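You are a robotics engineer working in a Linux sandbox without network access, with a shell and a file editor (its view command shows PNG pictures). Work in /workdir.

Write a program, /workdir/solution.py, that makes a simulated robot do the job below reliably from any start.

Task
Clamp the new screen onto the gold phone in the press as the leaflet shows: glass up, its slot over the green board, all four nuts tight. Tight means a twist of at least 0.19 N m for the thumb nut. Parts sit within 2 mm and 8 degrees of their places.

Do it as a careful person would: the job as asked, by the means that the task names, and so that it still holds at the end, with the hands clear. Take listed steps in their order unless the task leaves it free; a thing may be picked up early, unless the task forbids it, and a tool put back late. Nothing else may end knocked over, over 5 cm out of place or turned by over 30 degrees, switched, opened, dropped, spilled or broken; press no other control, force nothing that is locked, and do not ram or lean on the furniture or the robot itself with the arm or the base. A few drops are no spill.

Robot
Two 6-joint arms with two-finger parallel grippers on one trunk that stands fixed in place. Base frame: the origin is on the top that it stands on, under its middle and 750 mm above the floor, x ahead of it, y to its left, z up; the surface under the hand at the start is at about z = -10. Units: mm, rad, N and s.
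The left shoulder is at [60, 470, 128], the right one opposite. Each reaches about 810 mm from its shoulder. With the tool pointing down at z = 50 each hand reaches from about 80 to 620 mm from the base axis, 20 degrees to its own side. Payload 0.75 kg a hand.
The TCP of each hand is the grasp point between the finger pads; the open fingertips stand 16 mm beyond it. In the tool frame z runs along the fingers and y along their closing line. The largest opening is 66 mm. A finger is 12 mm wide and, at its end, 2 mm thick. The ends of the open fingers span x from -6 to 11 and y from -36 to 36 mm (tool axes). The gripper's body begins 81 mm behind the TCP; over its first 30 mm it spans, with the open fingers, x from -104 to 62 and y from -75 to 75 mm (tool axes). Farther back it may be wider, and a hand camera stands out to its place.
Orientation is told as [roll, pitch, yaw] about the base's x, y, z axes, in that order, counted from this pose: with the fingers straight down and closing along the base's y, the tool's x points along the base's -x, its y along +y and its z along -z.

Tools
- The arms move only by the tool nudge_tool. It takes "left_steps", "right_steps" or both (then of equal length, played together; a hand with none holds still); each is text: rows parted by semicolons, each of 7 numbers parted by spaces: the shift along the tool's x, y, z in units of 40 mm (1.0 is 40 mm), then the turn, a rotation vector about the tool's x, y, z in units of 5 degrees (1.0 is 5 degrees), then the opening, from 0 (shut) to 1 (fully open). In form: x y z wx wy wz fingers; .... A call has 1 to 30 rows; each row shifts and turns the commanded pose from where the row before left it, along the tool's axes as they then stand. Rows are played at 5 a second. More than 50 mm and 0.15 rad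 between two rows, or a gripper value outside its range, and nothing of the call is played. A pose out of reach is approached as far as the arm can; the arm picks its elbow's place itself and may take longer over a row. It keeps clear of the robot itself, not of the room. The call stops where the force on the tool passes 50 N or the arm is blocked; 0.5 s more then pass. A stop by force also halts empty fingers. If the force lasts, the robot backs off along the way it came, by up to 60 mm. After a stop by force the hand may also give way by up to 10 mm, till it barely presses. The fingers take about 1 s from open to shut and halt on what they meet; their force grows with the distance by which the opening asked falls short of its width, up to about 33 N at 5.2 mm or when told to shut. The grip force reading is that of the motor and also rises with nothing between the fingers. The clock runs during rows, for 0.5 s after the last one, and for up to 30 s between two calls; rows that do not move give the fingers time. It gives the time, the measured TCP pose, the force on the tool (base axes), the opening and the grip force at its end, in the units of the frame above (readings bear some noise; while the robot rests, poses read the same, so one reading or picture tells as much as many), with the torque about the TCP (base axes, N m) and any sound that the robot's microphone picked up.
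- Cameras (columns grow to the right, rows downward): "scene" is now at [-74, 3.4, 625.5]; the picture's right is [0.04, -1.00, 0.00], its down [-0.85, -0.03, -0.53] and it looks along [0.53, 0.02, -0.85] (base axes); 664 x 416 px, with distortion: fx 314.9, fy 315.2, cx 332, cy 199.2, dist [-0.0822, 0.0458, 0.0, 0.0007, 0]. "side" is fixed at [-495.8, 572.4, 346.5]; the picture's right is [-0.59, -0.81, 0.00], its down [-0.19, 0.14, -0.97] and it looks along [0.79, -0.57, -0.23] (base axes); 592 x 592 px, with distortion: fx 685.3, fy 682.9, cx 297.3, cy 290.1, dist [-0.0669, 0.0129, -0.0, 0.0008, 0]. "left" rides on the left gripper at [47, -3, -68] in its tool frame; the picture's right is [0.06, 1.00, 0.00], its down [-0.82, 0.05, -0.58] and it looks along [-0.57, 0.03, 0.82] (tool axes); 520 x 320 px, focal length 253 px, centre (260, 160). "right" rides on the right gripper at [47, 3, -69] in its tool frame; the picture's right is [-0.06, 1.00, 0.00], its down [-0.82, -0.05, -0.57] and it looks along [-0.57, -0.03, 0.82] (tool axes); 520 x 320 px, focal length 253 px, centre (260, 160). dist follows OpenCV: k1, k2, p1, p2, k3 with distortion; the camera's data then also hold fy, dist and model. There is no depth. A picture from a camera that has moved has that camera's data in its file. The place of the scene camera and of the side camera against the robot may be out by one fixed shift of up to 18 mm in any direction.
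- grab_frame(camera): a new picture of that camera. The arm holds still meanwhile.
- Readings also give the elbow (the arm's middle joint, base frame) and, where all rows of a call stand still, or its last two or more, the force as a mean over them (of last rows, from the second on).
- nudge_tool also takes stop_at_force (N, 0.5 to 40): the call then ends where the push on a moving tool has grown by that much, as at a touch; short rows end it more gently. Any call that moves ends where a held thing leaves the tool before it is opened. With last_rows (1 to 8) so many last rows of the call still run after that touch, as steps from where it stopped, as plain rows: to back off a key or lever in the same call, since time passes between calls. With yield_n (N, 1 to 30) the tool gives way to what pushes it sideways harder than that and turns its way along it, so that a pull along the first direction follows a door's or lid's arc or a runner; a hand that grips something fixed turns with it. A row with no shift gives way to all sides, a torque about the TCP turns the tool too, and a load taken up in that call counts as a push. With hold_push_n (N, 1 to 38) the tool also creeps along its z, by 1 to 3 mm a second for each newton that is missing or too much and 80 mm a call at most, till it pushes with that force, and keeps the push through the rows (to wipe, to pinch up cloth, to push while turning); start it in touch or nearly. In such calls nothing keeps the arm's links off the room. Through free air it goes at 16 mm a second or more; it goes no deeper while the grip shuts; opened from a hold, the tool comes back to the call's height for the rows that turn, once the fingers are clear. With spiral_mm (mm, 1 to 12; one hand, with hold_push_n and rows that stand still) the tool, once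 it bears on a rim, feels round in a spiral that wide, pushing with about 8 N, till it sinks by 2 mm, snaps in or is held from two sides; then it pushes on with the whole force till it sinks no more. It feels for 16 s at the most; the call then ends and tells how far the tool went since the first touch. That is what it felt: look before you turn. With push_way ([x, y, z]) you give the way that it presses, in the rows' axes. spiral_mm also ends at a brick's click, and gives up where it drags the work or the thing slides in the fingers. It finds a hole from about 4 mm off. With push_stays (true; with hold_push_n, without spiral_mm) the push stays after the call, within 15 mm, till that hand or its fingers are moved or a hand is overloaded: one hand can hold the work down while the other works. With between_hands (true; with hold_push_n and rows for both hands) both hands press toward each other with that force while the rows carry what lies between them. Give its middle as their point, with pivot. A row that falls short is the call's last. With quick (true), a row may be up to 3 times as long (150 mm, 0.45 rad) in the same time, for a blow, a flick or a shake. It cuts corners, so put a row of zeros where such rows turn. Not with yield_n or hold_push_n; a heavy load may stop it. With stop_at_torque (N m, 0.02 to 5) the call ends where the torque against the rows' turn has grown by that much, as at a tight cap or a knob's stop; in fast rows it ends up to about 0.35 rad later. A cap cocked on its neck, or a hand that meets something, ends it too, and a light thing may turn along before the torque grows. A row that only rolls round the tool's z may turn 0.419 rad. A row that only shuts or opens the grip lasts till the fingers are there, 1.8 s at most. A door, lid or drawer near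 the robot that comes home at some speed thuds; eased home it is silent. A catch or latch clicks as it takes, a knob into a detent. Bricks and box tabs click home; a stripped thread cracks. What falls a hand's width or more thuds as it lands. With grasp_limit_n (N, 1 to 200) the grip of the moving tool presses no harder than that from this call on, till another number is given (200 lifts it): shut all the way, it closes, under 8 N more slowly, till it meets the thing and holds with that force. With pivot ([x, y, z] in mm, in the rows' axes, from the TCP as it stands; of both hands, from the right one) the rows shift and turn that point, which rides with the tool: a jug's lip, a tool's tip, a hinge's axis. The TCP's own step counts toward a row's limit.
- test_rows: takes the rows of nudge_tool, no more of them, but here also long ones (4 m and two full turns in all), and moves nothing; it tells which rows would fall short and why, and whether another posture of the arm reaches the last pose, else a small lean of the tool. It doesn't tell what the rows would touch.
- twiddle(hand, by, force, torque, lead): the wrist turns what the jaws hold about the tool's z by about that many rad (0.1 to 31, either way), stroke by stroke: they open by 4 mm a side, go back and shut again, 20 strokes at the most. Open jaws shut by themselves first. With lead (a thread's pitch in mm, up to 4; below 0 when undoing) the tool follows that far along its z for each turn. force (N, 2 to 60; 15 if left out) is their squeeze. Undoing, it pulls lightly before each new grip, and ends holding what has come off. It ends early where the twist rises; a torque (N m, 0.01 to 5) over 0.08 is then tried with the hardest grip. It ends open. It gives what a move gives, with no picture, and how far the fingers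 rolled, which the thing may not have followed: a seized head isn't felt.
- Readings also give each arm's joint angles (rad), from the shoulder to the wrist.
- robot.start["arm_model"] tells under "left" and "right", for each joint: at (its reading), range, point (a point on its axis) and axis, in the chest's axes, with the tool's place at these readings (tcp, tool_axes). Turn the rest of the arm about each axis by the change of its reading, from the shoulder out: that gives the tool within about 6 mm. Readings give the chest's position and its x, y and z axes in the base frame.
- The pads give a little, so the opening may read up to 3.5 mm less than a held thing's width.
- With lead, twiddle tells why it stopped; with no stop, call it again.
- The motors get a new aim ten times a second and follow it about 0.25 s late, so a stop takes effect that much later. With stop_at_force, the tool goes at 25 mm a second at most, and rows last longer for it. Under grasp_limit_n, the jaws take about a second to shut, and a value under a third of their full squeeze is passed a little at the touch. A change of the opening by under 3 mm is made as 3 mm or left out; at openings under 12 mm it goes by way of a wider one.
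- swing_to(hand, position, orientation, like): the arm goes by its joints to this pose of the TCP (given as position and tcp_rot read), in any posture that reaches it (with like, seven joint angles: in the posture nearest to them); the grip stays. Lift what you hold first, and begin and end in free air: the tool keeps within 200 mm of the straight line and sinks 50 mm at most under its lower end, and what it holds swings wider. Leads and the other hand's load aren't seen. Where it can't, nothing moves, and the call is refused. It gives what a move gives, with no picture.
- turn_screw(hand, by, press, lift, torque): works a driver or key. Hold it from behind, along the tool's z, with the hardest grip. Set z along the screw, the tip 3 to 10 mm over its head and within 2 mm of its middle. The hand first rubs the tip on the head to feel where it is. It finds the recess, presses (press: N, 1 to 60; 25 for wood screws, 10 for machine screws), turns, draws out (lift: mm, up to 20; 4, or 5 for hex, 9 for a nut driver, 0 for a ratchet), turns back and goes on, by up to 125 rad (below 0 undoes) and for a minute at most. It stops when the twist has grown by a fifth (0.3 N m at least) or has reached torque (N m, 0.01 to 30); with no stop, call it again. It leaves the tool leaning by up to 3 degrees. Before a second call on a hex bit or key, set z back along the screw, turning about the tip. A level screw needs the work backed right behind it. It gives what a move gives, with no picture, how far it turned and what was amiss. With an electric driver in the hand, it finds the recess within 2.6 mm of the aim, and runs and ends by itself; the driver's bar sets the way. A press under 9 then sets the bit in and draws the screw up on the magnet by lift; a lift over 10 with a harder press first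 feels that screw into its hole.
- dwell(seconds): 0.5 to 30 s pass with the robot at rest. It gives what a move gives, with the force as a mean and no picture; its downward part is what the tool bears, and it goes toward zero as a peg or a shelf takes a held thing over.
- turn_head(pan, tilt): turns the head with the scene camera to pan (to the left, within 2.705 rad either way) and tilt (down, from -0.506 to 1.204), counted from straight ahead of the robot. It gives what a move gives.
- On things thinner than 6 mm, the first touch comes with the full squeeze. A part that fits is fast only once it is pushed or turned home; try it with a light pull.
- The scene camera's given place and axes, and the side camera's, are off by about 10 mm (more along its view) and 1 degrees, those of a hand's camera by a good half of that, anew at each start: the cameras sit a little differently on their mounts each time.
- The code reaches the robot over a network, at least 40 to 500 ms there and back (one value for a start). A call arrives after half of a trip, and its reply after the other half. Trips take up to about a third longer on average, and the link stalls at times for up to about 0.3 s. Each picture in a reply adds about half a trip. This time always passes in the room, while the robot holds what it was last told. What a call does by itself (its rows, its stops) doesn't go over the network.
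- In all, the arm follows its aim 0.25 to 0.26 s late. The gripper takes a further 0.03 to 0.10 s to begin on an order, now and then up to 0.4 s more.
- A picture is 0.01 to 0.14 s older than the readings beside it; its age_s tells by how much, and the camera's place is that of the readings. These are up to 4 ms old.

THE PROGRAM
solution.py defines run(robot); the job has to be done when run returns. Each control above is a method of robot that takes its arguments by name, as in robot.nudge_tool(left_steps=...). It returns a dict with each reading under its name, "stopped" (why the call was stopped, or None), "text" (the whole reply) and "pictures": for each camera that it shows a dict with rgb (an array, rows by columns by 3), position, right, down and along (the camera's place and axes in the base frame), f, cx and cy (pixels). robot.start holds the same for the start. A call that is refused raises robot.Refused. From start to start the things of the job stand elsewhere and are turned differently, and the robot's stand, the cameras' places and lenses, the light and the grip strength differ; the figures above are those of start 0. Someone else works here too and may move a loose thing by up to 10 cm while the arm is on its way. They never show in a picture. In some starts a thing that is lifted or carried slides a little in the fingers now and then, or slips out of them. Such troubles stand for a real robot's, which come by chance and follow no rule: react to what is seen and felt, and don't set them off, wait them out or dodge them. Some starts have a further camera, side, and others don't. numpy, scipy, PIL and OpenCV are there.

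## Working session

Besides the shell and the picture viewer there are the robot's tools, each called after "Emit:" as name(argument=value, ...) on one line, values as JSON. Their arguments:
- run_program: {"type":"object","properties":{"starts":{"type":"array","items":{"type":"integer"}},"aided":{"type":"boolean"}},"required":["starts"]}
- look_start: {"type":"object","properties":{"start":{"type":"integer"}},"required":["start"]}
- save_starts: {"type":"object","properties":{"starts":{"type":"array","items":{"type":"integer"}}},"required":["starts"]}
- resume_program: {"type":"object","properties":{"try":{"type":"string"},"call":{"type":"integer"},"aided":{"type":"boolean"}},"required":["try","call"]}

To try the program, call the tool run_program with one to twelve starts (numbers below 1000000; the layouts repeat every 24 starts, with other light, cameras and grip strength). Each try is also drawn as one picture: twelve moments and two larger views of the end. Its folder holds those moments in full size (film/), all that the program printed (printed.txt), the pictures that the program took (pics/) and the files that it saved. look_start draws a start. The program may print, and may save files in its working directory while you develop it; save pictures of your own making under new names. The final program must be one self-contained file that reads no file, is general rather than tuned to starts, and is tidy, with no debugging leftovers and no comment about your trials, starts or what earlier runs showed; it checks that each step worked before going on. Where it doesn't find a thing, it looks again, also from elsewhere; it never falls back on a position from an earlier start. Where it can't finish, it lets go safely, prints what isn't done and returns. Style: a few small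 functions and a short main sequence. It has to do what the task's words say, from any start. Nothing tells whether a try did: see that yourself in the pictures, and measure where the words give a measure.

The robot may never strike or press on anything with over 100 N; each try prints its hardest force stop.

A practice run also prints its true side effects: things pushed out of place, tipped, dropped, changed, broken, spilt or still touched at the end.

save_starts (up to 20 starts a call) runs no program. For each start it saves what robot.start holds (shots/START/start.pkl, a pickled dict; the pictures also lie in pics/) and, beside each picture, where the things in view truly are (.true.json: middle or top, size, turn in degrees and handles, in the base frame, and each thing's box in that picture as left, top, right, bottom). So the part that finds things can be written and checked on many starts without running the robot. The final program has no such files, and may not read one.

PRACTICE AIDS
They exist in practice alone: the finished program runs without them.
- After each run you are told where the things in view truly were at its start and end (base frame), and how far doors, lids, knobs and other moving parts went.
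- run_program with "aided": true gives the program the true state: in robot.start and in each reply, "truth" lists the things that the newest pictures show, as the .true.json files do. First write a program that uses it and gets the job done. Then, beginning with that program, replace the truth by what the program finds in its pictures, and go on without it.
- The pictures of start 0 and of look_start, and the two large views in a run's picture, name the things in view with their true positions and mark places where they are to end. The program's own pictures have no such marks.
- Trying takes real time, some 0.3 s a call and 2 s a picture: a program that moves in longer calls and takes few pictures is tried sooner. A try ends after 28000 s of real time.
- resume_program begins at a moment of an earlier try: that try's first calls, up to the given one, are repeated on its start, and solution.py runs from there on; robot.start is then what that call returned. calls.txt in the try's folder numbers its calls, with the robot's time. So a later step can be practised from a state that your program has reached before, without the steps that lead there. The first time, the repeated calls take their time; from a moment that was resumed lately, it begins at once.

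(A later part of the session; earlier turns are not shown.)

```bash
cd /workdir && cat src/f_act.py
```

```text
# ---------------------------------------------------------------- handling parts

CARRY = 110
DRIFT = 0.6  # a hand that is pushed down strays away from its shoulder
SQUEEZE = {"screen": 12, "pad": 8, "phone": 20}


def above(bench, arm, frame):
    """The nearest pose over this one at which the hand and its load clear the low things."""
    cloud = GRIPPER if bench.load is None else np.vstack([GRIPPER, bench.load.points()])
    lowest = min(frame[2, 3], apply(frame, cloud)[:, 2].min())
    return arm.within_reach(raised(frame, max(0, bench.table + CARRY - lowest)))


def carry(bench, arm, target):
    """Takes the hand to a place above a pose, over the low things and round the tall ones."""
    bench.use(arm)
    cloud = np.vstack([hand_cloud(arm.width)] + ([bench.load.points()] if bench.load else []))
    ends = [above(bench, arm, frame) for frame in (arm.hand, target)]
    round_about = [arm.within_reach(level((260, end[1, 3], end[2, 3]), bearing(end[:, 0]))) for end in ends]

    def room(way):
        path, solids = [arm.posture(way[0])], bench.fixtures()
        with suppress(Trouble):
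            for frame in way[1:]:
                path += arm.route(path[-1], frame, 35)
            return min(gaps(apply(arm.forward(joints + arm.offsets)[0], cloud), solids).min() for joints in path)
        return -np.inf

    arm.move(*max([ends, [ends[0], *round_about, ends[1]]], key=lambda way: min(room(way), 12) - len(way)))


def aim(arm, point, place, tolerance):
    """Brings a point of the hand's frame over a place.

    The arm never comes to rest twice at quite the same spot, so each further miss counts for less.
    """
    count = 1
    for _ in range(5):
        miss = (place - apply(arm.hand, point))[:2]
        if norm(miss) < tolerance * count:
            break
        if norm(miss) > 4:
            arm.move(pose((*miss, 0)) @ arm.hand)
        else:
            arm.trim(point, miss / count)
            count += 1


class Load:
    """A part in a hand."""

    def __init__(self, bench, arm, thing, grip):
        self.bench, self.arm, self.thing, self.part, self.grip = bench, arm, thing, thing.part, grip
        self.slide = spread(2, 0.3, {"pad": 0.1, "washer": 0.3}.get(self.part, 1), 0.005, 0.02, 0.005)
        self.doubt = self.slide / (4 if self.part == "peg" else 1)

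    @property
    def frame(self):
        return self.arm.hand @ self.grip

    def points(self):
        return apply(self.grip, body(self.part) * self.thing.scale)

    def fit(self, view, doubt, slop, swivel=0.0):
        """Fits the part's outline near its last place; the rubber pad is narrower in the grip."""
        hand, kind = self.arm.hand, self.part
        guess = hand @ pose(turn=(0, swivel, 0)) @ self.grip
        return max((view.fit(scaled(kind, self.thing.scale * np.array([1, width, 1])), guess, doubt, slop, hand)
                    for width in ((0.97, 0.985, 0.955, 1) if kind == "pad" else (1,))), key=lambda fit: fit[1])

    def follow(self, view):
        """Follows the part where it has slid or swivelled in the fingers."""
        fits = [self.fit(view, self.doubt, 2 * self.doubt[0, 0] ** 0.5)]
        if fits[0][1] < 0.85:
            fits += [self.fit(view, self.slide, 4), self.fit(view, 9 * self.slide, 12)]
        if fits[0][1] < 0.5 and self.part == "peg":
            fits += [self.fit(view, spread(2, 0.3, 2, 0.005, 0.15, 0.005), 3, swivel)
                     for swivel in (0.3, -0.3, 0.6, -0.6, 0.9, -0.9)]
        frame, share, doubt = max(fits, key=lambda fit: fit[1] + 0.15 * (fit is fits[0]))
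        if share > 0.6:
            self.grip, self.doubt = inv(self.arm.hand) @ frame, doubt + self.slide / 25

    def look(self):
        """Checks on the part, unless a stud hides it; gives the view past it."""
        view = self.arm.look()
        if not holds(self.arm, self.thing):
            raise Trouble("the %s is not in the hand" % self.part)
        if self.bench.room(self.arm.sight_line(self.arm.hand)) > 4:
            self.follow(view)
        return view.without([apply(self.arm.hand, self.points())])


def holds(arm, thing):
    return abs(arm.width + 1.5 - WIDTHS[thing.part] * thing.scale) < 4


def pick(bench, move):
    """Takes a thing up, if it still lies as the move has it; tells whether it did."""
    arm, thing, axis = move.arm, move.thing, move.thing.upright()[:3, 2]

    def target():
        return min(grasps(bench, thing, *move.style), key=lambda hand: norm((hand - move.pick)[:3, :3]))

    arm.opening = FULL_OPENING
    behind = above(bench, arm, move.pick @ pose((-35 * (thing.part in SLABS), 0, 0)))
    carry(bench, arm, behind if bench.room(apply(behind, hand_cloud(FULL_OPENING))) > 12 else move.pick)
    bench.update(arm.look())
    shift, turn = norm(twist(inv(move.pick) @ target()).reshape(2, 3), axis=1)
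    if thing not in bench.loose() or shift > 10 or turn > 0.3 or axis @ thing.upright()[:3, 2] < 0:
        return False
    arm.grip(opening_for(thing))
    top = thing.points()[:, 2].max() + 6
    arm.move(above(bench, arm, target()), at_height(target(), max(bench.table + OVER_PEGS, top + 25)))
    arm.move(at_height(target(), top))
    if thing.rate(arm.look(), 4) < 0.3:
        bench.doubt(thing)
        raise Trouble("the %s is not under the hand" % thing.part)
    aim(arm, PADS, apply(target(), PADS), 0.7 if thing.part in STACK else 1.5)
    arm.push(at_height(arm.hand, target()[2, 3] - 1))
    if not lower(arm, target()[2, 3] + 2) or not thing.refit(arm.look(), 3):
        raise Trouble("the fingers do not get round the %s" % thing.part)
    aim(arm, PADS, apply(target(), PADS), 1.5)
    grip = inv(target()) @ thing.upright()
    grip[[0, 2], 3] = (inv(arm.hand) @ thing.upright())[[0, 2], 3]
    arm.grip(0, grasp_limit_n=SQUEEZE.get(thing.part, 200))
    bench.take(thing)
    bench.load = Load(bench, arm, thing, grip)
    arm.move(raised(arm.hand, 25))
    bench.load.look()
    return True


def lower(arm, height):
    """Lowers the hand to a height with a gentle push; tells whether it got there."""
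    start = arm.hand
    for beyond in (2.5, 4.5, 6.5):
        if arm.hand[2, 3] > height:
            arm.push(at_height(start, height - beyond))
        if arm.support > 8 or arm.stopped:
            break
    return arm.hand[2, 3] <= height


def release(bench):
    """Lets a part settle in a slack grip before the fingers open."""
    load, bench.load = bench.load, None
    load.arm.ease()
    load.arm.grip(0, grasp_limit_n=3)
    load.arm.grip(opening_for(load.thing))
    load.arm.move(raised(load.arm.hand, max(bench.table + OVER_STUDS + 4 - load.arm.hand[2, 3], 35)))
    load.arm.grip(FULL_OPENING)


def confirm(bench, part, seat):
    """Makes sure that a part lies on its seat, with further looks from above if need be."""
    arm, place = bench.active, apply(bench.press.frame, seat[:3, 3])
    bench.fitted.append((part, seat))
    for swing in (None, 0, 0.9, -0.9):
        if swing is not None:
            arm.travel(arm.viewpoint(place, 125, 40, swing), bench.table + CARRY + 5)
        view = arm.look()
        bench.see_press(view)
        if bench.seated(view, part, seat):
            return
    bench.fitted.pop()
    raise Trouble("the %s does not lie on its seat" % part)


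def approach(bench, target, height):
    """Brings the load to this height over its seat; tells whether the press was seen on the way."""
    load, arm = bench.load, bench.load.arm
    carry(bench, arm, target())
    bench.press.forget()
    seen = bench.see_press(load.look())
    if seen or load.part != "peg":
        arm.move(raised(target(), max(height + 14, bench.table + OVER_STUDS - 5 - target()[2, 3])))
        arm.move(raised(target(), height))
        seen = bench.see_press(load.look()) or seen
    return seen


def fit_in(bench, seats):
    """Puts the part in the hand onto one of these seats, which are given in the press's frame."""
    load, arm, part = bench.load, bench.load.arm, bench.load.part
    planned = next(ways_to_put(bench, arm, load.thing, load.grip, bench.press.frame @ seats), None)
    if planned is None:
        raise Trouble("the %s lies too far off in the hand" % part)
    seat = min(seats, key=lambda seat: norm(bench.press.frame @ seat @ inv(load.grip) - planned[1]))

    def target():
        return bench.press.frame @ seat @ inv(load.grip)

    depth = (DECK if part == "peg" else DECK + 27 if part in STACK else STUD_TOP) * bench.scale - seat[2, 3]
    if not approach(bench, target, depth + 4):
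        bench.find_press()
        if not approach(bench, target, depth + 4) and part == "peg":
            raise Trouble("the press is not where it was")
    for search in (0, 0, 1.2, -1.2, 2.2, -2.2):
        short = apply(level((0, 0, 0), bearing(arm.outward(target()))), (-DRIFT, 0, 0))
        place = (bench.press.frame @ seat)[:3, 3] + short + search * arm.hand[:3, 0]
        aim(arm, load.grip[:3, 3], place, 0.35 if part == "peg" else 0.5)
        last = -0.7 if part in ROUNDS else 2 + max(0, load.grip[2, 3])  # fingertips under a slab land on the stack
        for height in np.linspace(depth - 1.2, last, int(depth // 15) + 2):
            if not lower(arm, target()[2, 3] + height):
                break
        if part == "peg":
            load.look()
        off = inv(bench.press.frame @ seat) @ load.frame
        if off[2, 2] < 0.97:
            raise Trouble("the %s has turned in the fingers" % part)
        if off[2, 3] < max(3.5, depth - 9) and norm(off[:2, 3]) < 4:
            release(bench)
            return confirm(bench, part, seat)
        arm.move(raised(arm.hand, 12))
        arm.move(raised(target(), depth + 4))
        bench.see_press(load.look())
    raise Trouble("the %s does not go in" % part)


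def set_down(bench, goals):
    """Puts the part in the hand on the table at one of these poses, if it can."""
    load, arm = bench.load, bench.load.arm
    for _, target in ways_to_put(bench, arm, load.thing, load.grip, goals):
        carry(bench, arm, target)
        arm.move(raised(target, 15))
        lower(arm, target[2, 3])
        release(bench)
        bench.update(arm.look())
        return True
    return False
```

```bash
cd /workdir && cat src/d_world.py
```

```text
# ---------------------------------------------------------------- the bench

SEATS = {"peg": [level((x, y, DECK - 9)) for x, y in HOLES],
         **{part: [level((0, 0, DECK + height))] for part, height in STACK.items()},
         "bar": [level((x, 0, DECK + 28.6), pi / 2) for x in (31, -31)],
         "washer": [level((x, y, DECK + 38.8)) for x, y in STUDS],
         "nut": [level((x, y, DECK + 53)) for x, y in STUDS]}
COUNTS = {"phone": 1, "screen": 1, "pad": 1, "bar": 2, "tray": 1, "plate": 1, "nut": 4, "peg": 6, "washer": 4}
LEAST = {"peg": 0.7, "toppled peg": 0.25}
SWEEP = {"right": [(390, -430, 0), (190, -570, -0.6), (230, -450, 0), (390, -250, 0), (230, -250, 0),
                   (30, -200, -0.4), (60, -200, 1.5), (110, -50, 0), (250, -50, 0), (390, -50, 0)],
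         "left": [(390, 310, 0), (230, 310, 0), (70, 300, -0.3), (60, 250, -1.5), (110, 130, 0),
                  (250, 130, 0), (390, 130, 0)]}


class Thing:
    """A thing's pose, and the doubt about it."""

    def __init__(self, kind, scale, frame):
        self.kind, self.scale, self.frame, self.quality, self.surveyed = kind, scale, frame, 1, False
        self.part, self.shape, self.body = kind.split()[-1], scaled(kind, scale), body(kind) * scale
        self.forget()

    def forget(self):
        self.frame = level(self.frame[:3, 3], 0 if self.kind in ROUNDS else bearing(self.frame[:, 0]))
        height, slant = {"peg": (4, 0.003), "toppled peg": (2.5, 0.08)}.get(self.kind, (1.5, 0.003))
        self.doubt = spread(4, 4, height, 0.003, slant, 0.06)

    def refit(self, view, slop):
        """Moves the pose to where a view shows the thing, if it does; gives the share of edges met."""
        doubt = self.doubt + spread(0.3, 0.3, 0.3, 0.002, 0.002, 0.003)
        frame, share, doubt = view.fit(self.shape, self.frame, doubt, slop)
        if share < 0.55:
            return 0
        self.frame, self.doubt = frame, doubt
        return share

    def rate(self, view, slop):
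        """Refits the thing, and tells how well the view bears it out."""
        return self.refit(view, slop) * contrast(view, self.shape, self.frame)

    def shown(self, view):
        return (view.read(view.free, view.pixels(self.points())) > 0.99).mean()

    def points(self):
        return apply(self.frame, self.body)

    def upright(self):
        """The pose of the part itself, which is the thing's own unless it has toppled."""
        return self.frame if self.kind == self.part else self.frame @ sized(TOPPLED, self.scale)

    def solid(self, margin=0):
        low, high = (self.body.min(0) - margin) * (1, 1, 0), self.body.max(0) + margin
        return solid(self.frame, low, high, high[0] if self.kind in ROUNDS else 0)

    def overlaps(self, other):
        """Whether two sightings claim the same place; a peg may well be on top of a washer."""
        if {self.part, other.part} == {"peg", "washer"}:
            return False
        middle = np.array([(*self.frame[:2, 3], other.frame[2, 3])])
        return gaps(middle, [other.solid()])[0] < (10 if self.part == other.part == "peg" else 4)


def solid(frame, low, high, rounding=0.0):
    """An obstacle: a box between two corners in a frame, its upright edges rounded."""
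    half = np.subtract(high, low) / 2 - (rounding, rounding, 0)
    return inv(frame @ pose(np.add(low, high) / 2)), half, rounding


def post(frame, x, y, radius, height):
    return solid(frame, (x - radius, y - radius, 0), (x + radius, y + radius, height), radius)


def gaps(points, solids):
    """How near a cloud of points comes to each of these obstacles."""
    frames, halves, roundings = (np.array(column) for column in zip(*solids))
    x, y, z = np.moveaxis(abs(frames[:, :3, :3] @ points.T + frames[:, :3, 3:]) - halves[..., None], 1, 0)
    return np.maximum(np.hypot(np.maximum(x, 0), np.maximum(y, 0)) - roundings[:, None], z).min(1)


class Bench:
    """The robot, and what it knows of the press and of the loose things around it."""

    def __init__(self, robot):
        self.robot, self.arms = robot, [Arm(robot, "right"), Arm(robot, "left")]
        for arm in self.arms:
            park(arm, -5)
            measure_mount(arm)
        fit = calibrate(robot, self.arms)
        self.scale, self.table, self.press = fit.scale, fit.press[2, 3], Thing("press", fit.scale, fit.press)
        self.active = self.holder = self.load = None
        self.seen, self.fitted, self.cradle, self.doubted, self.tight = [], [], [], [], []
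        self.press.shape = self.assembly
        self.leaflet, self.corner = self.find_leaflet(), self.find_corner(self.arms[0])

    def find_leaflet(self):
        view = scene_view(self.robot)
        frame = view.fit(self.press.shape, self.press.frame,
                         spread(10, 10, 14, 0.015, 0.015, 0.015), 25, view.camera)[0]
        view.camera = self.press.frame @ inv(frame) @ view.camera
        for guess in likely_poses(view, "leaflet", self.scale, self.floor, 12, 3):
            leaflet = Thing("leaflet", self.scale, guess)
            if leaflet.refit(view, 12):
                return leaflet
        raise Trouble("the leaflet is not in view")

    def find_corner(self, arm):
        """The table's far right corner, where two walls meet."""
        arm.move(level((300, -380, self.table + 230), -0.5))
        view, shape = arm.look(), scaled("corner", 1)
        x, y, yaws = block(range(560, 900, 12), range(-950, -450, 12), np.linspace(-0.3, 0.3, 25)).T
        guess = view.match(shape, np.array([0, 0, 2000]), np.c_[x, y, self.floor(x, y)], yaws, 12)[0][0]
        return view.fit(shape, guess, spread(10, 10, 0.1, 0.001, 0.001, 0.05), 15)[0]

    def assembly(self, eye):
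        """The edges that an eye in the press's frame sees of it, and of the bars and washers on it."""
        rows = scaled("press", self.scale)(eye)
        for thing in (Thing(kind, self.scale, seat) for kind, seat in self.fitted):
            rows = rows[~hidden(rows[:, :3], thing.points(), eye)]
            if thing.kind in ("bar", "washer"):
                colour, count = (RED, 50) if thing.kind == "bar" else (YELLOW, 14)
                rows = np.vstack([rows, edges(silhouette(thing.points(), eye), colour, count)])
        return rows

    def see_press(self, view):
        """Takes the press's pose from a view, if it shows it near where it was."""
        return self.press.refit(view, 5)

    def find_press(self):
        """Looks for the press from above, in case it has been moved; gives the view that shows it."""
        old = self.press.frame
        arm = min((arm for arm in self.arms if not (self.load and self.load.arm is arm)),
                  key=lambda arm: norm(arm.outward(old)))
        shifts = block(range(-130, 131, 5), range(-130, 131, 5), np.linspace(-0.8, 0.8, 27))
        places, yaws = old[:3, 3] + shifts * (1, 1, 0), bearing(old[:, 0]) + shifts[:, 2]
        self.use(arm)
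        arm.opening = FULL_OPENING
        for swing in (0, 0.8, -0.8):
            arm.travel(arm.viewpoint(old[:3, 3], 200, 50, swing), self.table + CLEAR)
            view = arm.look()
            guesses = [old, *distinct(view.match(self.assembly, apply(inv(old), view.eye), places, yaws, 4), 4)]
            self.press.forget()
            frames = [view.fit(self.assembly, guess, self.press.doubt, 5)[0] for guess in guesses]
            self.press.frame = max(frames, key=lambda frame: contrast(view, self.assembly, frame))
            if self.see_press(view) > 0.6:
                return view
        self.press.frame = old
        raise Trouble("the press was not found again")

    def seated(self, view, part, seat):
        """Whether a view shows a part on this seat of the press."""
        thing = Thing(part, self.scale, self.press.frame @ seat)
        thing.doubt[2, 2] = 0.1 if part == "peg" else 2
        return thing.refit(view, 5) and norm((thing.frame - self.press.frame @ seat)[:3, 3]) < 4

    def present(self, view, part, seat):
        """Whether a seat has its peg or nut. Of one that was put there, the colour of its top is proof enough."""
        top = apply(self.press.frame @ seat, self.scale * (ring(0, 0, 34, 3.5) if part == "peg" else ring(0, 0, 13, 9)))
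        taller = self.studs() + [thing.points() for thing in self.placed() if thing.kind in ("bar", "washer", "nut")]
        shown = view.read(view.without(taller * (part == "peg")).free, view.pixels(top)) > 0.99
        likely = shown.sum() < 8 or (np.median(view.read(view.log, view.pixels(top[shown])) @ GOLD) > 0.25) == (part == "peg")
        return self.seated(view, part, seat) or self.taken(part, seat) and likely and not self.missing("phone")

    def take_stock(self, part):
        """Looks at the press anew: where it is, which pegs or nuts it has, and what lies on and around it."""
        view = self.find_press()
        seats = [seat for kind, seat in self.fitted if kind == part] + self.vacant(part)
        found = [(part, seat) for seat in seats if self.present(view, part, seat)]
        self.fitted = sorted(found + [entry for entry in self.fitted if entry[0] != part],
                             key=lambda entry: entry[1][2, 3])
        self.update(view)

    def use(self, arm):
        """Clears the table's middle of the other arm."""
        if self.active not in (None, arm):
            park(self.active, self.table)
        self.active = arm

    def placed(self):
        return [Thing(kind, self.scale, self.press.frame @ seat) for kind, seat in self.fitted]

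    def taken(self, part, seat):
        return any(kind == part and apart(seat, other) < 1 for kind, other in self.fitted)

    def vacant(self, part):
        seats = (sized(seat, self.scale) for seat in SEATS[part])
        return [seat for seat in seats if not self.taken(part, seat)]

    def missing(self, part):
        return COUNTS[part] - sum(kind == part for kind, _ in self.fitted)

    def loose(self, wanted=None):
        """The best sightings that agree with each other and with the number of parts in the kit."""
        chosen = []
        for part in COUNTS:
            rivals = [thing for thing in self.seen if thing.part == part]
            room = len(chosen) + self.missing(part)
            for thing in sorted(rivals, key=lambda rival: -rival.quality):
                if len(chosen) < room and not any(map(thing.overlaps, chosen)):
                    chosen.append(thing)
        return [thing for thing in chosen if wanted in (None, thing.part)]

    def studs(self):
        """The studs' upper ends, which stand taller than the pegs."""
        return [apply(self.press.frame, self.scale * np.vstack([ring(x, y, z, 4) for z in (DECK + 27, STUD_TOP)]))
                for x, y in STUDS]

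    def own_body(self):
        """The robot's mast and the feet of its arms."""
        table = level((0, 0, self.table))
        found = [post(table, 0, 0, 64, 15), post(table, 0, 0, 50, 105), post(table, 0, 0, 32, 600)]
        for y in (-470, 470):
            found += [solid(np.eye(4), (-167, y - 110, -30), (167, y + 110, 0)),
                      post(np.eye(4), 60, y, 100, 18), post(np.eye(4), 60, y, 70, 160)]
        return found

    def fixtures(self):
        size = self.scale
        walls = [solid(self.corner, (-900, -300, 0), (0, 20, 700)), solid(self.corner, (-15, 0, 0), (300, 1500, 700))]
        leaflet = solid(self.leaflet.frame @ SLOPE, (0, -222 * size, -150), (330, 222 * size, 3))
        studs = [post(self.press.frame, x * size, y * size, 4.3, STUD_TOP * size) for x, y in STUDS]
        return [leaflet, self.press.solid(), *studs, *walls, *self.own_body(), *map(Thing.solid, self.cradle)]

    def room(self, points):
        return gaps(points, self.fixtures()).min()

    def solids(self, without=None):
        """All obstacles. A nut that only rests on its stud gets a wide berth."""
        placed = [thing.solid(6 * (thing.kind == "nut")) for thing in self.placed()
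                  if thing.kind not in STACK or self.missing("peg")]
        return self.fixtures() + placed + [thing.solid() for thing in self.loose() if thing is not without]

    def floor(self, x, y):
        """The height of the table, the screen's cradle, the press or its stack at these places."""
        heights = np.full(x.shape, self.table)
        for thing in [*self.cradle, self.press] + [thing for thing in self.placed() if thing.kind in STACK]:
            local = apply(inv(thing.frame), np.stack([x, y, heights], -1))
            heights[(abs(local) < thing.body.max(0))[..., :2].all(-1)] = thing.points()[:, 2].max()
        return heights

    def merit(self, view, thing):
        """How far to trust a sighting. Much looks like a toppled peg from aside, or on other ground than wood."""
        quality = thing.rate(view, 5 if thing.kind in SLABS else 2)
        if thing.kind == "toppled peg":
            warmth = view.log @ (1, 0, -1, 0)
            around = view.read(warmth, view.pixels(apply(thing.frame, oblong(50, 28, 0, 14))))
            on_wood = np.mean(around > np.percentile(warmth[view.free > 0], 75) - 0.3)
            quality -= 0.25 * (1 - on_wood) * (not thing.overlaps(self.press))
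            quality -= 0.25 * apart(thing.frame, view.camera) / view.eye[2]
        return quality * (self.room(thing.points().mean(0)[None]) > 0)

    def sightings(self, view, kind):
        lift = SLABS["cradle"][2] * (kind == "screen" and not self.cradle)
        taken = [thing for thing in self.placed() if thing.kind in kind]
        guesses = likely_poses(view, kind, self.scale, lambda x, y: self.floor(x, y) + lift,
                               *((5, 3) if kind in SLABS else (2, 8)))
        if kind == "toppled peg":
            guesses += [guess @ level((1, 0, 0), pi) for guess in guesses]
        for thing in (Thing(kind, self.scale, guess) for guess in guesses):
            quality = self.merit(view, thing)
            if quality > LEAST.get(kind, 0.35) and not any(map(thing.overlaps, taken)):
                thing.quality = quality - 0.1 * sum(old.kind == kind and thing.overlaps(old) for old in self.doubted)
                yield thing

    def update(self, view):
        """Takes in what a view shows of the loose things, and drops those that are gone."""
        self.leaflet.forget()
        self.leaflet.refit(view, 15)
        view = view.without([self.leaflet.points(), *self.studs()])
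        for kind in [part for part in COUNTS if self.missing(part)] + ["toppled peg"] * bool(self.missing("peg")):
            fresh = list(self.sightings(view, kind))
            for thing in [thing for thing in self.seen if thing.kind == kind]:
                again = max((new for new in fresh if apart(thing.frame, new.frame) < 12),
                            key=lambda new: new.quality, default=None)
                fresh = [new for new in fresh if apart(thing.frame, new.frame) >= 12]
                plain = thing.shown(view) > 0.9 and apart(thing.frame, view.camera) < 0.7 * view.eye[2]
                if again and again.quality > thing.quality - 0.1:
                    thing.frame, thing.doubt, thing.quality = again.frame, again.doubt, again.quality
                elif plain and not again and Thing(kind, self.scale, thing.frame).rate(view, 4) < 0.3:
                    self.seen.remove(thing)
            self.seen += fresh

    def doubt(self, thing):
        """Drops a sighting that led nowhere; others at its place count for less from now on."""
        self.seen = [other for other in self.seen if other is not thing]
        self.doubted.append(thing)

    def take(self, thing):
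        """Notes that a thing has left its place; the screen leaves its cradle there."""
        self.seen = [other for other in self.seen if not other.overlaps(thing)]
        if thing.kind == "screen" and not self.cradle:
            self.cradle = [Thing("cradle", self.scale, at_height(thing.frame, self.table))]

    def survey(self):
        """Looks over the whole table, from those stations that are clear of the walls."""
        self.seen = []
        for arm in self.arms:
            self.use(arm)
            arm.grip(FULL_OPENING)
            for x, y, yaw in SWEEP[arm.name]:
                station = arm.within_reach(level((x, y, self.table + 210), yaw) @ pose(turn=(0, 0.15, 0)))
                if self.room(apply(station, GRIPPER)) > 5:
                    arm.travel(station, self.table + CLEAR)
                    self.update(arm.look())
        for thing in self.loose():
            thing.surveyed = True

    def find(self, part):
        """The loose parts of a kind. A poor sighting counts only if the whole table offers no better one."""
        if not self.loose(part) or any(thing.quality < 0.7 and not thing.surveyed for thing in self.loose(part)):
            self.survey()
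        if not self.loose(part):
            raise Trouble("no loose %s is in view" % part)
        return self.loose(part)
```

```bash
cd /workdir && cat src/b_find.py src/c_calib.py; cat x_dev.py; cat dev; cat x_rel.py; cat t26.py
```

```text
# ---------------------------------------------------------------- finding things

def scaled(kind, scale):
    return lambda eye: outline(kind, eye / scale) * np.r_[np.ones(3) * scale, np.ones(6)]


def seeds(view, kind, floor, step):
    """Places whose colour in the view suits this kind of thing; floor gives their heights."""
    x, y = np.mgrid[-60:660:step, -680:480:step]
    places = np.stack(np.broadcast_arrays(x, y, floor(x, y)), -1)
    spots = view.pixels(places + (0, 0, 20 if kind == "peg" else 8))
    seen = (view.read(view.free, spots) > 0.99) & (norm(places - view.eye, axis=-1) < 1.6 * view.eye[2])
    if not seen.any():
        return places[seen]
    red, green, blue, shine = np.moveaxis(view.read(view.log, spots), -1, 0)
    warmth, wood = red - blue, np.median((red - blue)[seen])
    suits = {"peg": warmth > wood + 0.35, "washer": warmth > wood + 0.1, "pad": warmth < -0.35,
             "toppled peg": (warmth > wood - 0.1) & (shine > 4.95), "bar": red - green > 0.55, "leaflet": x > 350,
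             "tray": (warmth > 0.2) & (red > np.median(red[seen]))}.get(kind, abs(warmth) < 0.3)
    size = {"press": 80, "bar": 10, "peg": 6, "toppled peg": 8, "washer": 18, "nut": 20}.get(kind, 40)
    share = cv2.blur(np.float32(suits & seen), (size // step, size // step))
    return places[share > (0.35 if size < 30 else 0.6)]


def likely_poses(view, kind, scale, floor, step, count):
    """Level poses at which the view may show a kind of thing, best first."""
    places = seeds(view, kind, floor, step)
    if kind in ROUNDS:
        eye, yaws = np.array([200, 0, 330]), bearing((view.eye - places).T)
    else:
        turns = {"leaflet": np.arange(-0.6, 0.6, 0.04), "toppled peg": np.arange(0, 2 * pi, 0.2)}.get(
            kind, np.arange(0, 2 * pi if kind in ("phone", "screen") else pi, step / 60))
        eye, yaws = np.array([0, 0, 2000]), np.tile(turns, len(places))
        places = np.repeat(places, len(turns), axis=0)
    return distinct(view.match(scaled(kind, scale), eye, places, yaws, 0.8 * step), count)


def distinct(matches, count):
    """The poses of the best matches that lie apart from each other."""
    found = []
    for frame, score in matches:
        if score > 0.25 and len(found) < count and all(apart(frame, other) > 12 for other in found):
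            found.append(frame)
    return found


def contrast(view, shape, frame):
    return view.match(shape, apply(inv(frame), view.eye), frame[None, :3, 3], bearing(frame[:, :1]), 2)[0][1]


def sight_press(view, table):
    """The press in a view whose camera's pose and the kit's scale are only roughly known."""
    fits = []
    for scale in (0.8, 0.88, 0.96, 1.05, 1.15):
        shape = scaled("press", scale)
        for guess in likely_poses(view, "press", scale, lambda x, y: table, 10, 2):
            frame, share, _ = view.fit(shape, guess, spread(15, 15, 20, 0.06, 0.06, 0.1), 12)
            if share > 0.6 and contrast(view, shape, frame) > 0.25:
                fits.append((share, frame, scale))
    if not fits:
        raise Trouble("the press is not in view")
    return max(fits, key=lambda fit: fit[0])[1:]


# ---------------------------------------------------------------- calibration

PRESS_VIEWS = [(185, 80, 0), (135, 90, 0), (125, 50, 1.2), (140, 130, 0.9), (230, 170, 0),
               (140, 130, -0.9), (125, 50, -1.2), (125, 25, 0)]
CLEAR = 135


def park(arm, table):
    arm.travel(level((300, 400 * arm.side, table + 190)), table + CLEAR)


def measure_mount(arm):
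    """Finds where the camera sits from the fingers' outline in its pictures."""
    shifts = np.mgrid[-18:19:1.5, -18:19:1.5, -24:25:3].reshape(3, -1).T
    fits = []
    for opening in (30, 48, FULL_OPENING):
        arm.grip(opening)
        view = View(arm.snap(), arm.mount)
        fingers = lambda eye: finger_edges(arm.width)
        guess = view.match(fingers, view.eye, shifts, np.zeros(len(shifts)), 1)[0][0]
        frame, share, _ = view.fit(fingers, guess, spread(3, 3, 3, 0.004, 0.004, 0.004), 1.5, arm.mount)
        if share > 0.7:
            fits.append(twist(inv(frame)))
    if not fits:
        raise Trouble("the %s camera does not show the fingers clearly" % arm.name)
    shift = np.median(fits, axis=0)
    arm.mount = pose(shift[:3], shift[3:]) @ arm.mount


class Calibration:
    """Fits the joints' zeros, the cameras' mounts, the press's pose and the kit's scale to sightings."""

    def __init__(self, arms, press):
        self.arms, self.mounts, self.sightings = arms, [arm.mount for arm in arms], []
        self.prior = np.r_[np.zeros(24), press[:3, 3], bearing(press[:, 0]), 1]
        self.leeway = np.r_[np.tile([0.04] * 6 + [0.5] * 3 + [0.004] * 3, 2), 20, 20, 6, 0.05, 0.06]
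        self.state = self.prior
        self.take(self.state)

    def take(self, state):
        for arm, mount, values in zip(self.arms, self.mounts, state[:24].reshape(2, 12)):
            arm.offsets, arm.mount = values[:6], mount @ pose(values[6:9], values[9:])
        self.press, self.scale = level(state[24:27], state[27]), state[28]

    def errors(self, state):
        """Where each sighting puts the press, as a twist from where it is taken to be."""
        self.take(state)
        return np.array([twist(inv(self.press) @ arm.forward(joints + arm.offsets)[0] @ arm.mount
                               @ sized(seen, self.scale)) for arm, joints, seen in self.sightings])

    def add(self, arm, view):
        scale, doubt = self.scale, spread(10, 10, 10, 0.04, 0.04, 0.04)
        frame, share, _ = view.fit(scaled("press", scale), self.press, doubt, 9)
        if share < 0.7:
            frame, scale = sight_press(view, self.press[2, 3])
        if frame[:3, 0] @ self.press[:3, 0] < 0:
            frame = frame @ level((0, 0, 0), pi)
        seen = inv(view.camera) @ view.fit(scaled("press", scale), frame, 4 * doubt, 2)[0]
        self.sightings.append((arm, arm.joints, sized(seen, 1 / scale)))
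        self.state = least_squares(self.misfit, self.state, x_scale=self.leeway, max_nfev=8).x
        self.take(self.state)

    def circle(self, arm):
        """Looks at the press from all the sides that an arm reaches; gives the number of sightings."""
        for height, back, swing in PRESS_VIEWS:
            target = arm.viewpoint(self.press[:3, 3], height, back, swing)
            if arm.reaches(target):
                arm.move(target)
                with suppress(Trouble):
                    self.add(arm, arm.look())
        park(arm, self.press[2, 3])
        return sum(sighting[0] is arm for sighting in self.sightings)

    def misfit(self, state):
        errors = self.errors(state) / (0.3, 0.3, 0.5, 0.003, 0.003, 0.002)
        return np.r_[errors.ravel(), (state - self.prior) / self.leeway]


def scene_view(robot, pan=0.0, tilt=1.0):
    robot.turn_head(pan=pan, tilt=tilt)
    picture = robot.grab_frame(camera="scene")["pictures"]["scene"]
    return View(picture, camera_of(picture))


def calibrate(robot, arms):
    """Sights the press with both hands' cameras, again if the sightings do not agree."""
    for pan in (0, -0.3, 0.3):
        with suppress(Trouble):
            view = scene_view(robot, pan)
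            frame = sight_press(view, -5)[0]
            way = frame[:3, 3] - view.eye
            fit = Calibration(arms, level(view.eye + way * (-5 - view.eye[2]) / way[2], bearing(frame[:, 0])))
            if min(fit.circle(arm) for arm in arms) >= 4 and abs(fit.errors(fit.state)[:, :3]).max() < 2:
                return fit
            fit.take(fit.prior)
    raise Trouble("the press was not found")


import pickle, time, os, sys, traceback
np.set_printoptions(suppress=True,precision=1,linewidth=170)
CFG=dict(stop=99,resume=None,verbose=1,surveyonly=0)
#CFG
TR=open('trace.txt','w'); _print=print; CALLS=[]
def print(*a,quiet=False):
    _print(*a,file=TR,flush=True)
    if not quiet: _print(*([G['robot'].n] if str(a[0]).startswith('Setback') else []),*[str(x).replace('Setback: ','') for x in a])
LOG=[]; T0=time.time(); G={}
class Proxy:
    def __init__(s,r,start=None): s.r=r; s.n=0; s.start=start or r.start; s.Refused=r.Refused
    def __getattr__(s,k):
        def f(**a):
            s.n+=1; o=getattr(s.r,k)(**a); G.update(clock=o['clock'],reply=o) if o.get('clock') else 0; CALLS.append((s.n,k,a,{x:y for x,y in o.items() if x not in('pictures','truth')}))
            if o.get('stopped'): print('   !! stopped',s.n,o['stopped'][10:90])
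            for l in o['text'].split('\n'):
                if l.startswith('heard') or 'out of reach' in l and k!='test_rows': print('   !! note',s.n,l[-75:],quiet='heard' not in l and 'body' not in l)
            if o.get('truth'): G['truth']=o['truth']
            return o
        return f
def err(a,b): return np.r_[(a-b)[:3,3],twist(a@inv(b))[3:]*57.3]
def wrap(owner,name,after=None,before=None):
    old=owner[name] if isinstance(owner,dict) else getattr(owner,name)
    def new(*a,**k):
        if before: before(*a,**k)
        o=old(*a,**k)
        if after: after(o,*a,**k)
        return o
    owner.__setitem__(name,new) if isinstance(owner,dict) else setattr(owner,name,new)
def V(*a):
    print('     ',G['robot'].n,*a,quiet=True)
def _look(v,arm,*a):
    G['views']=G.get('views',0)+1
    v.rec=dict(n=G['robot'].n,arm=arm.name,pic=dict(G['pic'],rgb=cv2.imencode('.jpg',np.uint8(G['pic']['rgb']),[1,97])[1]),hand=arm.hand,mount=arm.mount,width=arm.width,by=sys._getframe(2).f_code.co_name,fits=[]); LOG.append(v.rec)
wrap(Arm,'snap',lambda o,arm:G.update(pic=o)); wrap(Arm,'look',_look)
def _push(o,arm,*t,**k):
    G.setdefault('moves',[]).append(dict(n=G['robot'].n,arm=arm.name,j0=G['j0'],l0=G['l0'],goal=arm.posture(t[-1]),j=arm.joints,lead=o,err=err(arm.hand,t[-1]),by=sys._getframe(2).f_code.co_name))
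    V(sys._getframe(2).f_code.co_name,'z%.1f'%(t[-1][2,3]-G['bench'].table) if 'bench' in G else '',err(arm.hand,t[-1]),'F',np.array(G['reply'][arm.name+'_wrist_force']))
wrap(Arm,'push',_push,lambda arm,*t,**k:G.update(j0=arm.joints,l0=arm.lead))
wrap(Arm,'trim',lambda o,arm,p,s:V('trim',s,'moved',(apply(arm.hand,p)-G['m0'])[:2]),lambda arm,p,s:G.update(m0=apply(arm.hand,p)))
wrap(Arm,'grip',lambda o,arm,*a,**k:V('grip',arm.width,G['reply'][arm.name+'_grasp_force']))
def _refit(o,t,view,*a):
    by=sys._getframe(2).f_code.co_name
    if sys._getframe(3).f_code.co_name!='sightings' and t.kind!='leaflet':
        if t.kind!='press': G['last']=t
        V('refit',t.kind,'%.2f'%o,err(t.frame,G['f0']),'z%.1f'%(t.frame[2,3]-G['bench'].table)); view.rec['fits'].append((t.kind,t.frame,o))
wrap(Thing,'refit',_refit,lambda t,*a:G.update(f0=t.frame))
def _lfit(o,l,view,*a): G.setdefault('lf',[]).append(o[1])
def _llook(o,l):
    G['lf']=G.get('lf') or [9]
    V('load',' '.join('%.2f'%x for x in G['lf']),l.grip[:3,3],'pitch %.1f'%np.degrees(np.arctan2(l.grip[0,2],l.grip[2,2]))); o.rec['fits'].append((l.thing.part,l.frame,max(G['lf'])))
    if l.__dict__.setdefault('g0',l.grip) is not l.grip and norm((l.g0-l.grip)[:3,3])>2 or max(G['lf'])<=.6: print('   slid?',G['robot'].n,l.part,(l.grip-l.g0)[:3,3],'%.2f'%max(G['lf']),quiet=True)
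    l.g0=l.grip; G['lf']=[]
wrap(Load,'fit',_lfit); wrap(Load,'look',_llook)
wrap(globals(),'next_move',lambda m,b,t,g:print('  ',G['robot'].n,m.thing.kind,m.thing.frame[:2,3].round(),'q%.2f'%m.thing.quality,m.arm.name,m.style,'cost %.1f'%m.cost,'' if m.goals is g else 'RELAY %s'%m.goals[0][:2,3],quiet=m.goals is g))
def _tr(s,*a):
    f=sys._getframe(1).f_code.co_name
    if f not in('solve','sight_press'): print('   TROUBLE',G['robot'].n,f,quiet=True)
Trouble.__init__=_tr
def dump(b):
    return dict(n=b.robot.n,start={k:v for k,v in b.robot.start.items() if k!='pictures'},arms=[{k:v for k,v in vars(a).items() if k not in('robot','reply')} for a in b.arms],active=b.active and b.arms.index(b.active),holder=b.holder and b.arms.index(b.holder),
        press=b.press.frame,seen=[(t.kind,t.frame,t.quality) for t in b.seen],rest={k:v for k,v in vars(b).items() if k not in('robot','arms','active','press','seen','load','holder','leaflet','doubted','cradle','fitted','tight')}|dict(fitted=[(k,s.copy()) for k,s in b.fitted]),leaflet=b.leaflet.frame,cradle=[c.frame for c in b.cradle])
def restore(S,robot):
    b=Bench.__new__(Bench); b.tight=[]; b.doubted=[]; b.load=b.holder=None; vars(b).update(S['rest']); b.fitted=list(b.fitted); b.robot=robot; b.arms=[]
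    for d in S['arms']:
        a=Arm.__new__(Arm); vars(a).update(d); a.robot=robot; b.arms.append(a)
    b.active=None if S['active'] is None else b.arms[S['active']]; b.press=Thing('press',b.scale,S['press']); b.press.shape=b.assembly; b.cradle=[Thing('cradle',b.scale,F) for F in S.get('cradle',[])]; b.seen=[]; b.leaflet=Thing('leaflet',b.scale,S['leaflet'])
    if S.get('holder') is not None: b.holder=b.arms[S['holder']]
    for k,F,q in S['seen']:
        t=Thing(k,b.scale,F); t.quality=q; t.surveyed=True; b.seen.append(t)
    return b
STATES=[]
class Halt(Exception): pass
def _inst(b):
    G['bench']=b; part=next(filter(b.missing,SEATS),'nuts')
    STATES.append(dump(b))
    if len(b.fitted)>=CFG['stop']: raise Halt
    print('step',len(b.fitted),part,'call',b.robot.n,'t %.0f'%(time.time()-T0),quiet=True)
wrap(globals(),'install',None,_inst); wrap(globals(),'turn_next_nut',None,_inst)
def _conf(o,b,part,seat):
    e=inv(b.press.frame@level(seat[:3,3]))@G['last'].frame; G.setdefault('conf',[]).extend(['%s%.1f'%(part[:2],norm(e[:2,3]))]*int(norm(e[:2,3])>1.2)); V('CONFIRM',part,e[:3,3])
wrap(globals(),'confirm',_conf)
wrap(Arm,'turn',lambda o,arm,*a,**k:V('turn','%.2f'%a[0],'roll %.2f'%arm.joints[5],'T',arm.torque,'w',arm.width,'z%.1f'%(arm.hand[2,3]-G['bench'].table),arm.hand[:2,3]))
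wrap(Arm,'swivel',lambda o,arm,p,a:V('swivel','%.2f'%a,'roll %.2f'%arm.joints[5],'T',arm.torque,'w',arm.width,'z%.1f'%(arm.hand[2,3]-G['bench'].table),apply(arm.hand,p)[:2]))
wrap(globals(),'tighten',lambda o,*a:(V('TIGHT',o),G.setdefault('conf',[]).append('T%.1f'%o)))
wrap(globals(),'hold_down',lambda o,b,arm,n:V('HOLD',arm.name,arm.hand[:3,3],arm.hand[:3,2],arm.support,'t %.0f'%(time.time()-T0),G['clock']))
wrap(Bench,'survey',lambda o,b:print('survey',b.robot.n,'s %.3f'%b.scale,b.press.frame[:3,3],b.corner[:2,3].round(),'%.1f'%np.degrees(bearing(b.corner[:,0])),' '.join('%s%.2f'%(t.kind[:3],t.quality) for t in b.loose() if t.quality<.8),len(b.loose()),quiet=True),lambda b:G.update(bench=b))
wrap(Bench,'take_stock',lambda o,b,p:len(b.fitted)!=G['nf'] and print('  STOCK',b.robot.n,G['nf'],'->',len(b.fitted)),lambda b,p:G.update(nf=len(b.fitted)))
_run=run
def run(robot):
    G['robot']=robot=Proxy(robot)
    try:
        if CFG['resume']:
            S=[s for s in pickle.load(open(CFG['resume'][0],'rb'))['states'] if s['n']==CFG['resume'][1]][0]
            robot.n=S['n']; robot.start=S['start']; G['bench']=b=restore(S,robot)
            exec(CFG.get('fix',''))
            globals()['Bench']=lambda r:b
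        _run(robot)
    except Halt: pass
    except Exception: print(traceback.format_exc()[-900:])
    print('end: fitted',len(G['bench'].fitted) if 'bench' in G else None,'call',robot.n,'t %.0f cpu %.0f'%(time.time()-T0,time.process_time()),' '.join(G.get('conf',[])))
    pickle.dump(dict(log=LOG,calls=CALLS,states=STATES,moves=G.get('moves'),scale=G['bench'].scale if 'bench' in G else 1),open('log.pkl','wb'))
#!/bin/bash
# ./dev "stop=3,verbose=2" [extra.py]: solution.py with the development harness
cd /workdir; sed "s|^#CFG|CFG.update($1)|" x_dev.py > /tmp/x_dev.py; ./mk /tmp/x_dev.py $2
def pegs_true(robot,b):
    robot.grab_frame(camera='scene'); T=G['truth']; P=[t for t in T if 'press base' in t['name']][0]
    F=level(P['centre'],np.radians(P['yaw'])); n=0
    for t in T:
        if 'peg' in t['name'] and t['tilt']<15:
            p=apply(inv(F),t['centre'])[:2]; n+=min(norm(p-np.array(h)*b.scale) for h in HOLES)<4
    return n,sum('peg' in t['name'] for t in T)
def run(robot):
    G['robot']=robot=Proxy(robot); G['bench']=b=Bench(robot); rng=np.random.default_rng(int(abs(robot.start['right_position'][0])*10)); R=[]
    SWEEP['left']=SWEEP['left'][4:]; SWEEP['right']=[SWEEP['right'][i] for i in (0,3,4,7,8,9)]
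    b.survey(); t0=time.time()
    try:
      while time.time()-t0<1200:
        b.seen=[t for t in b.seen if t.kind!='toppled peg' and t.quality>.8]
        if not b.loose('peg'): break
        try: install(b)
        except Trouble as e: print('inst',e); let_go(b); continue
        arm=b.active; seat=b.fitted[-1][1]; rel=inv(b.press.frame)@G['relhand']@G['relgrip']; grip=G['relgrip']
        n0=pegs_true(robot,b); thing=Thing('peg',b.scale,b.press.frame@seat)
        target=lambda:b.press.frame@seat@inv(grip)
        arm.opening=opening_for(thing); arm.move(raised(target(),25)); aim(arm,target(),(0,0,0),1.5)
        while time.time()-t0<1200:
            tr=int(rng.integers(5))
            arm.push(raised(target(),-1)); aim(arm,target(),(0,0,0),1.2)
            arm.grip(0,grasp_limit_n=6 if tr==2 else 200); g=inv(arm.hand)@b.press.frame@seat; g[1,3]=0; g[:3,:3]=grip[:3,:3]
            T=lambda:b.press.frame@seat@inv(g)
            arm.move(raised(arm.hand,14)); v=arm.look(); b.see_press(v.without([apply(arm.hand@g,thing.body)]))
            off=np.r_[rng.normal(0,.5,2),0]; aim(arm,pose(off)@T(),g[:3,3],1.)
            depth=9*b.scale; ok=lower(arm,T()[2,3]+depth-1.2)
            if ok: ok=lower(arm,T()[2,3]+(5 if tr==3 else 2))
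            if ok and tr==4: lower(arm,T()[2,3]-1.5)
            e=(inv(b.press.frame@level(seat[:3,3]))@arm.hand@g)[:3,3]; F=arm.support
            k=0
            while not ok and k<5:
                k+=1; arm.move(raised(T(),14)); aim(arm,T(),g[:3,3],.7); ok=lower(arm,T()[2,3]+depth-1.2) and lower(arm,T()[2,3]+(5 if tr==3 else 2))
                e=(inv(b.press.frame@level(seat[:3,3]))@arm.hand@g)[:3,3]
            arm.ease()
            if tr==1: arm.grip(0,grasp_limit_n=3)
            arm.grip(opening_for(thing)); n1=pegs_true(robot,b)
            R.append((tr,k,*e,F,n0[0]-n1[0],n0[1]-n1[1],robot.n)); print(R[-1],quiet=True)
            if n1[0]<n0[0] and n1[1]==n0[1] or not b.seated(arm.look(),'peg',seat): 
                if not b.seated(arm.look(),'peg',seat): R[-1]=R[-1][:6]+(9,)+R[-1][7:]; break
            n0=n1
        arm.move(raised(arm.hand,70))
    except Exception: print(traceback.format_exc()[-500:])
    R=np.array(R); np.save('R.npy',R)
    print([(tr,int((R[:,0]==tr).sum()),int(((R[:,0]==tr)&(R[:,6]>0)).sum())) for tr in range(5)])
    pickle.dump(dict(log=LOG,calls=CALLS,scale=b.scale),open('log.pkl','wb'))
wrap(globals(),'release',None,lambda b:G.update(relhand=b.load.arm.hand,relgrip=b.load.grip))
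# offline planner check on all layouts from the truth
from t_load import *
from tr import truth
import sys
def bench(st):
    T=truth(st); p=[t for t in T if t['name']=='press base'][0]; s=p['size'][0]/180
    b=Bench.__new__(Bench); b.scale=s; b.table=p['foot_top_z'][0]; b.press=Thing('press',s,level((*p['centre'][:2],b.table),np.radians(p['yaw']))); b.seen=[];b.fitted=[];b.active=b.load=b.holder=None;b.cradle=[];b.doubted=[];b.tight=[]
    class R:
        start=pickle.load(open(f'shots/{st}/start.pkl','rb'))
        def test_rows(s,**k): R.tests+=1; return dict(text='')
        tests=0
        def turn_head(s,**k): pass
        def grab_frame(s,camera): return s.start
    b.robot=R(); b.arms=[Arm(b.robot,'right'),Arm(b.robot,'left')]; b.corner,b.leaflet=pickle.load(open('rooms.pkl','rb'))[st]
    if st==3: b.corner=level((700,-660,b.table),-.09); b.leaflet=pose((38,-10,0))@b.leaflet
    b.leaflet=Thing('leaflet',s,b.leaflet)
    for t in T:
        k=[k for k in COUNTS if k in t['name'].split()]
        if k and 'centre' in t:
            x=Thing('toppled peg' if k[0]=='peg' and t.get('tilt',0)>45 else k[0],s,level((*t['centre'][:2],t['centre'][2]-5.8*s if t.get('tilt',0)>45 else t['foot_top_z'][0]),np.radians(t['yaw']+90*(k[0]=='bar')))); x.quality=1; b.seen.append(x)
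    return b
if __name__=='__main__':
  for st in map(int,sys.argv[1:]) if sys.argv[1:] else range(24):
    b=bench(st); print(st,end=': '); t0=time.time()
    for part in SEATS:
        while b.missing(part):
            seats=free_seats(b,part); things=[t for t in b.loose() if t.part==part]; seat=seats[0]
            if things:
                goals=b.press.frame@seats
                try:
                    m=next_move(b,things,goals); grip=inv(m.pick)@m.thing.frame@m.thing.posture
                    if m.cost>(8 if part in STACK else 4) or m.goals is not goals: print(m.thing.kind,m.arm.name[0],m.style,'%.0f'%m.cost,'' if m.goals is goals else 'RELAY',end='| ')
                    if m.goals is goals:
                        h=next(ways_to_put(b,m.arm,m.thing,grip,goals))[1]; seat=min(seats,key=lambda s:norm(b.press.frame@s@inv(grip)-h))
                    b.take(m.thing); b.active=m.arm
                except Trouble as e: print('FAIL',part,things[0].frame[:2,3],np.degrees(bearing(things[0].frame[:,0])).round(),end='| '); b.take(things[0])
            b.fitted.append((part,seat))
    print('%.0fs'%(time.time()-t0),b.robot.tests)
```

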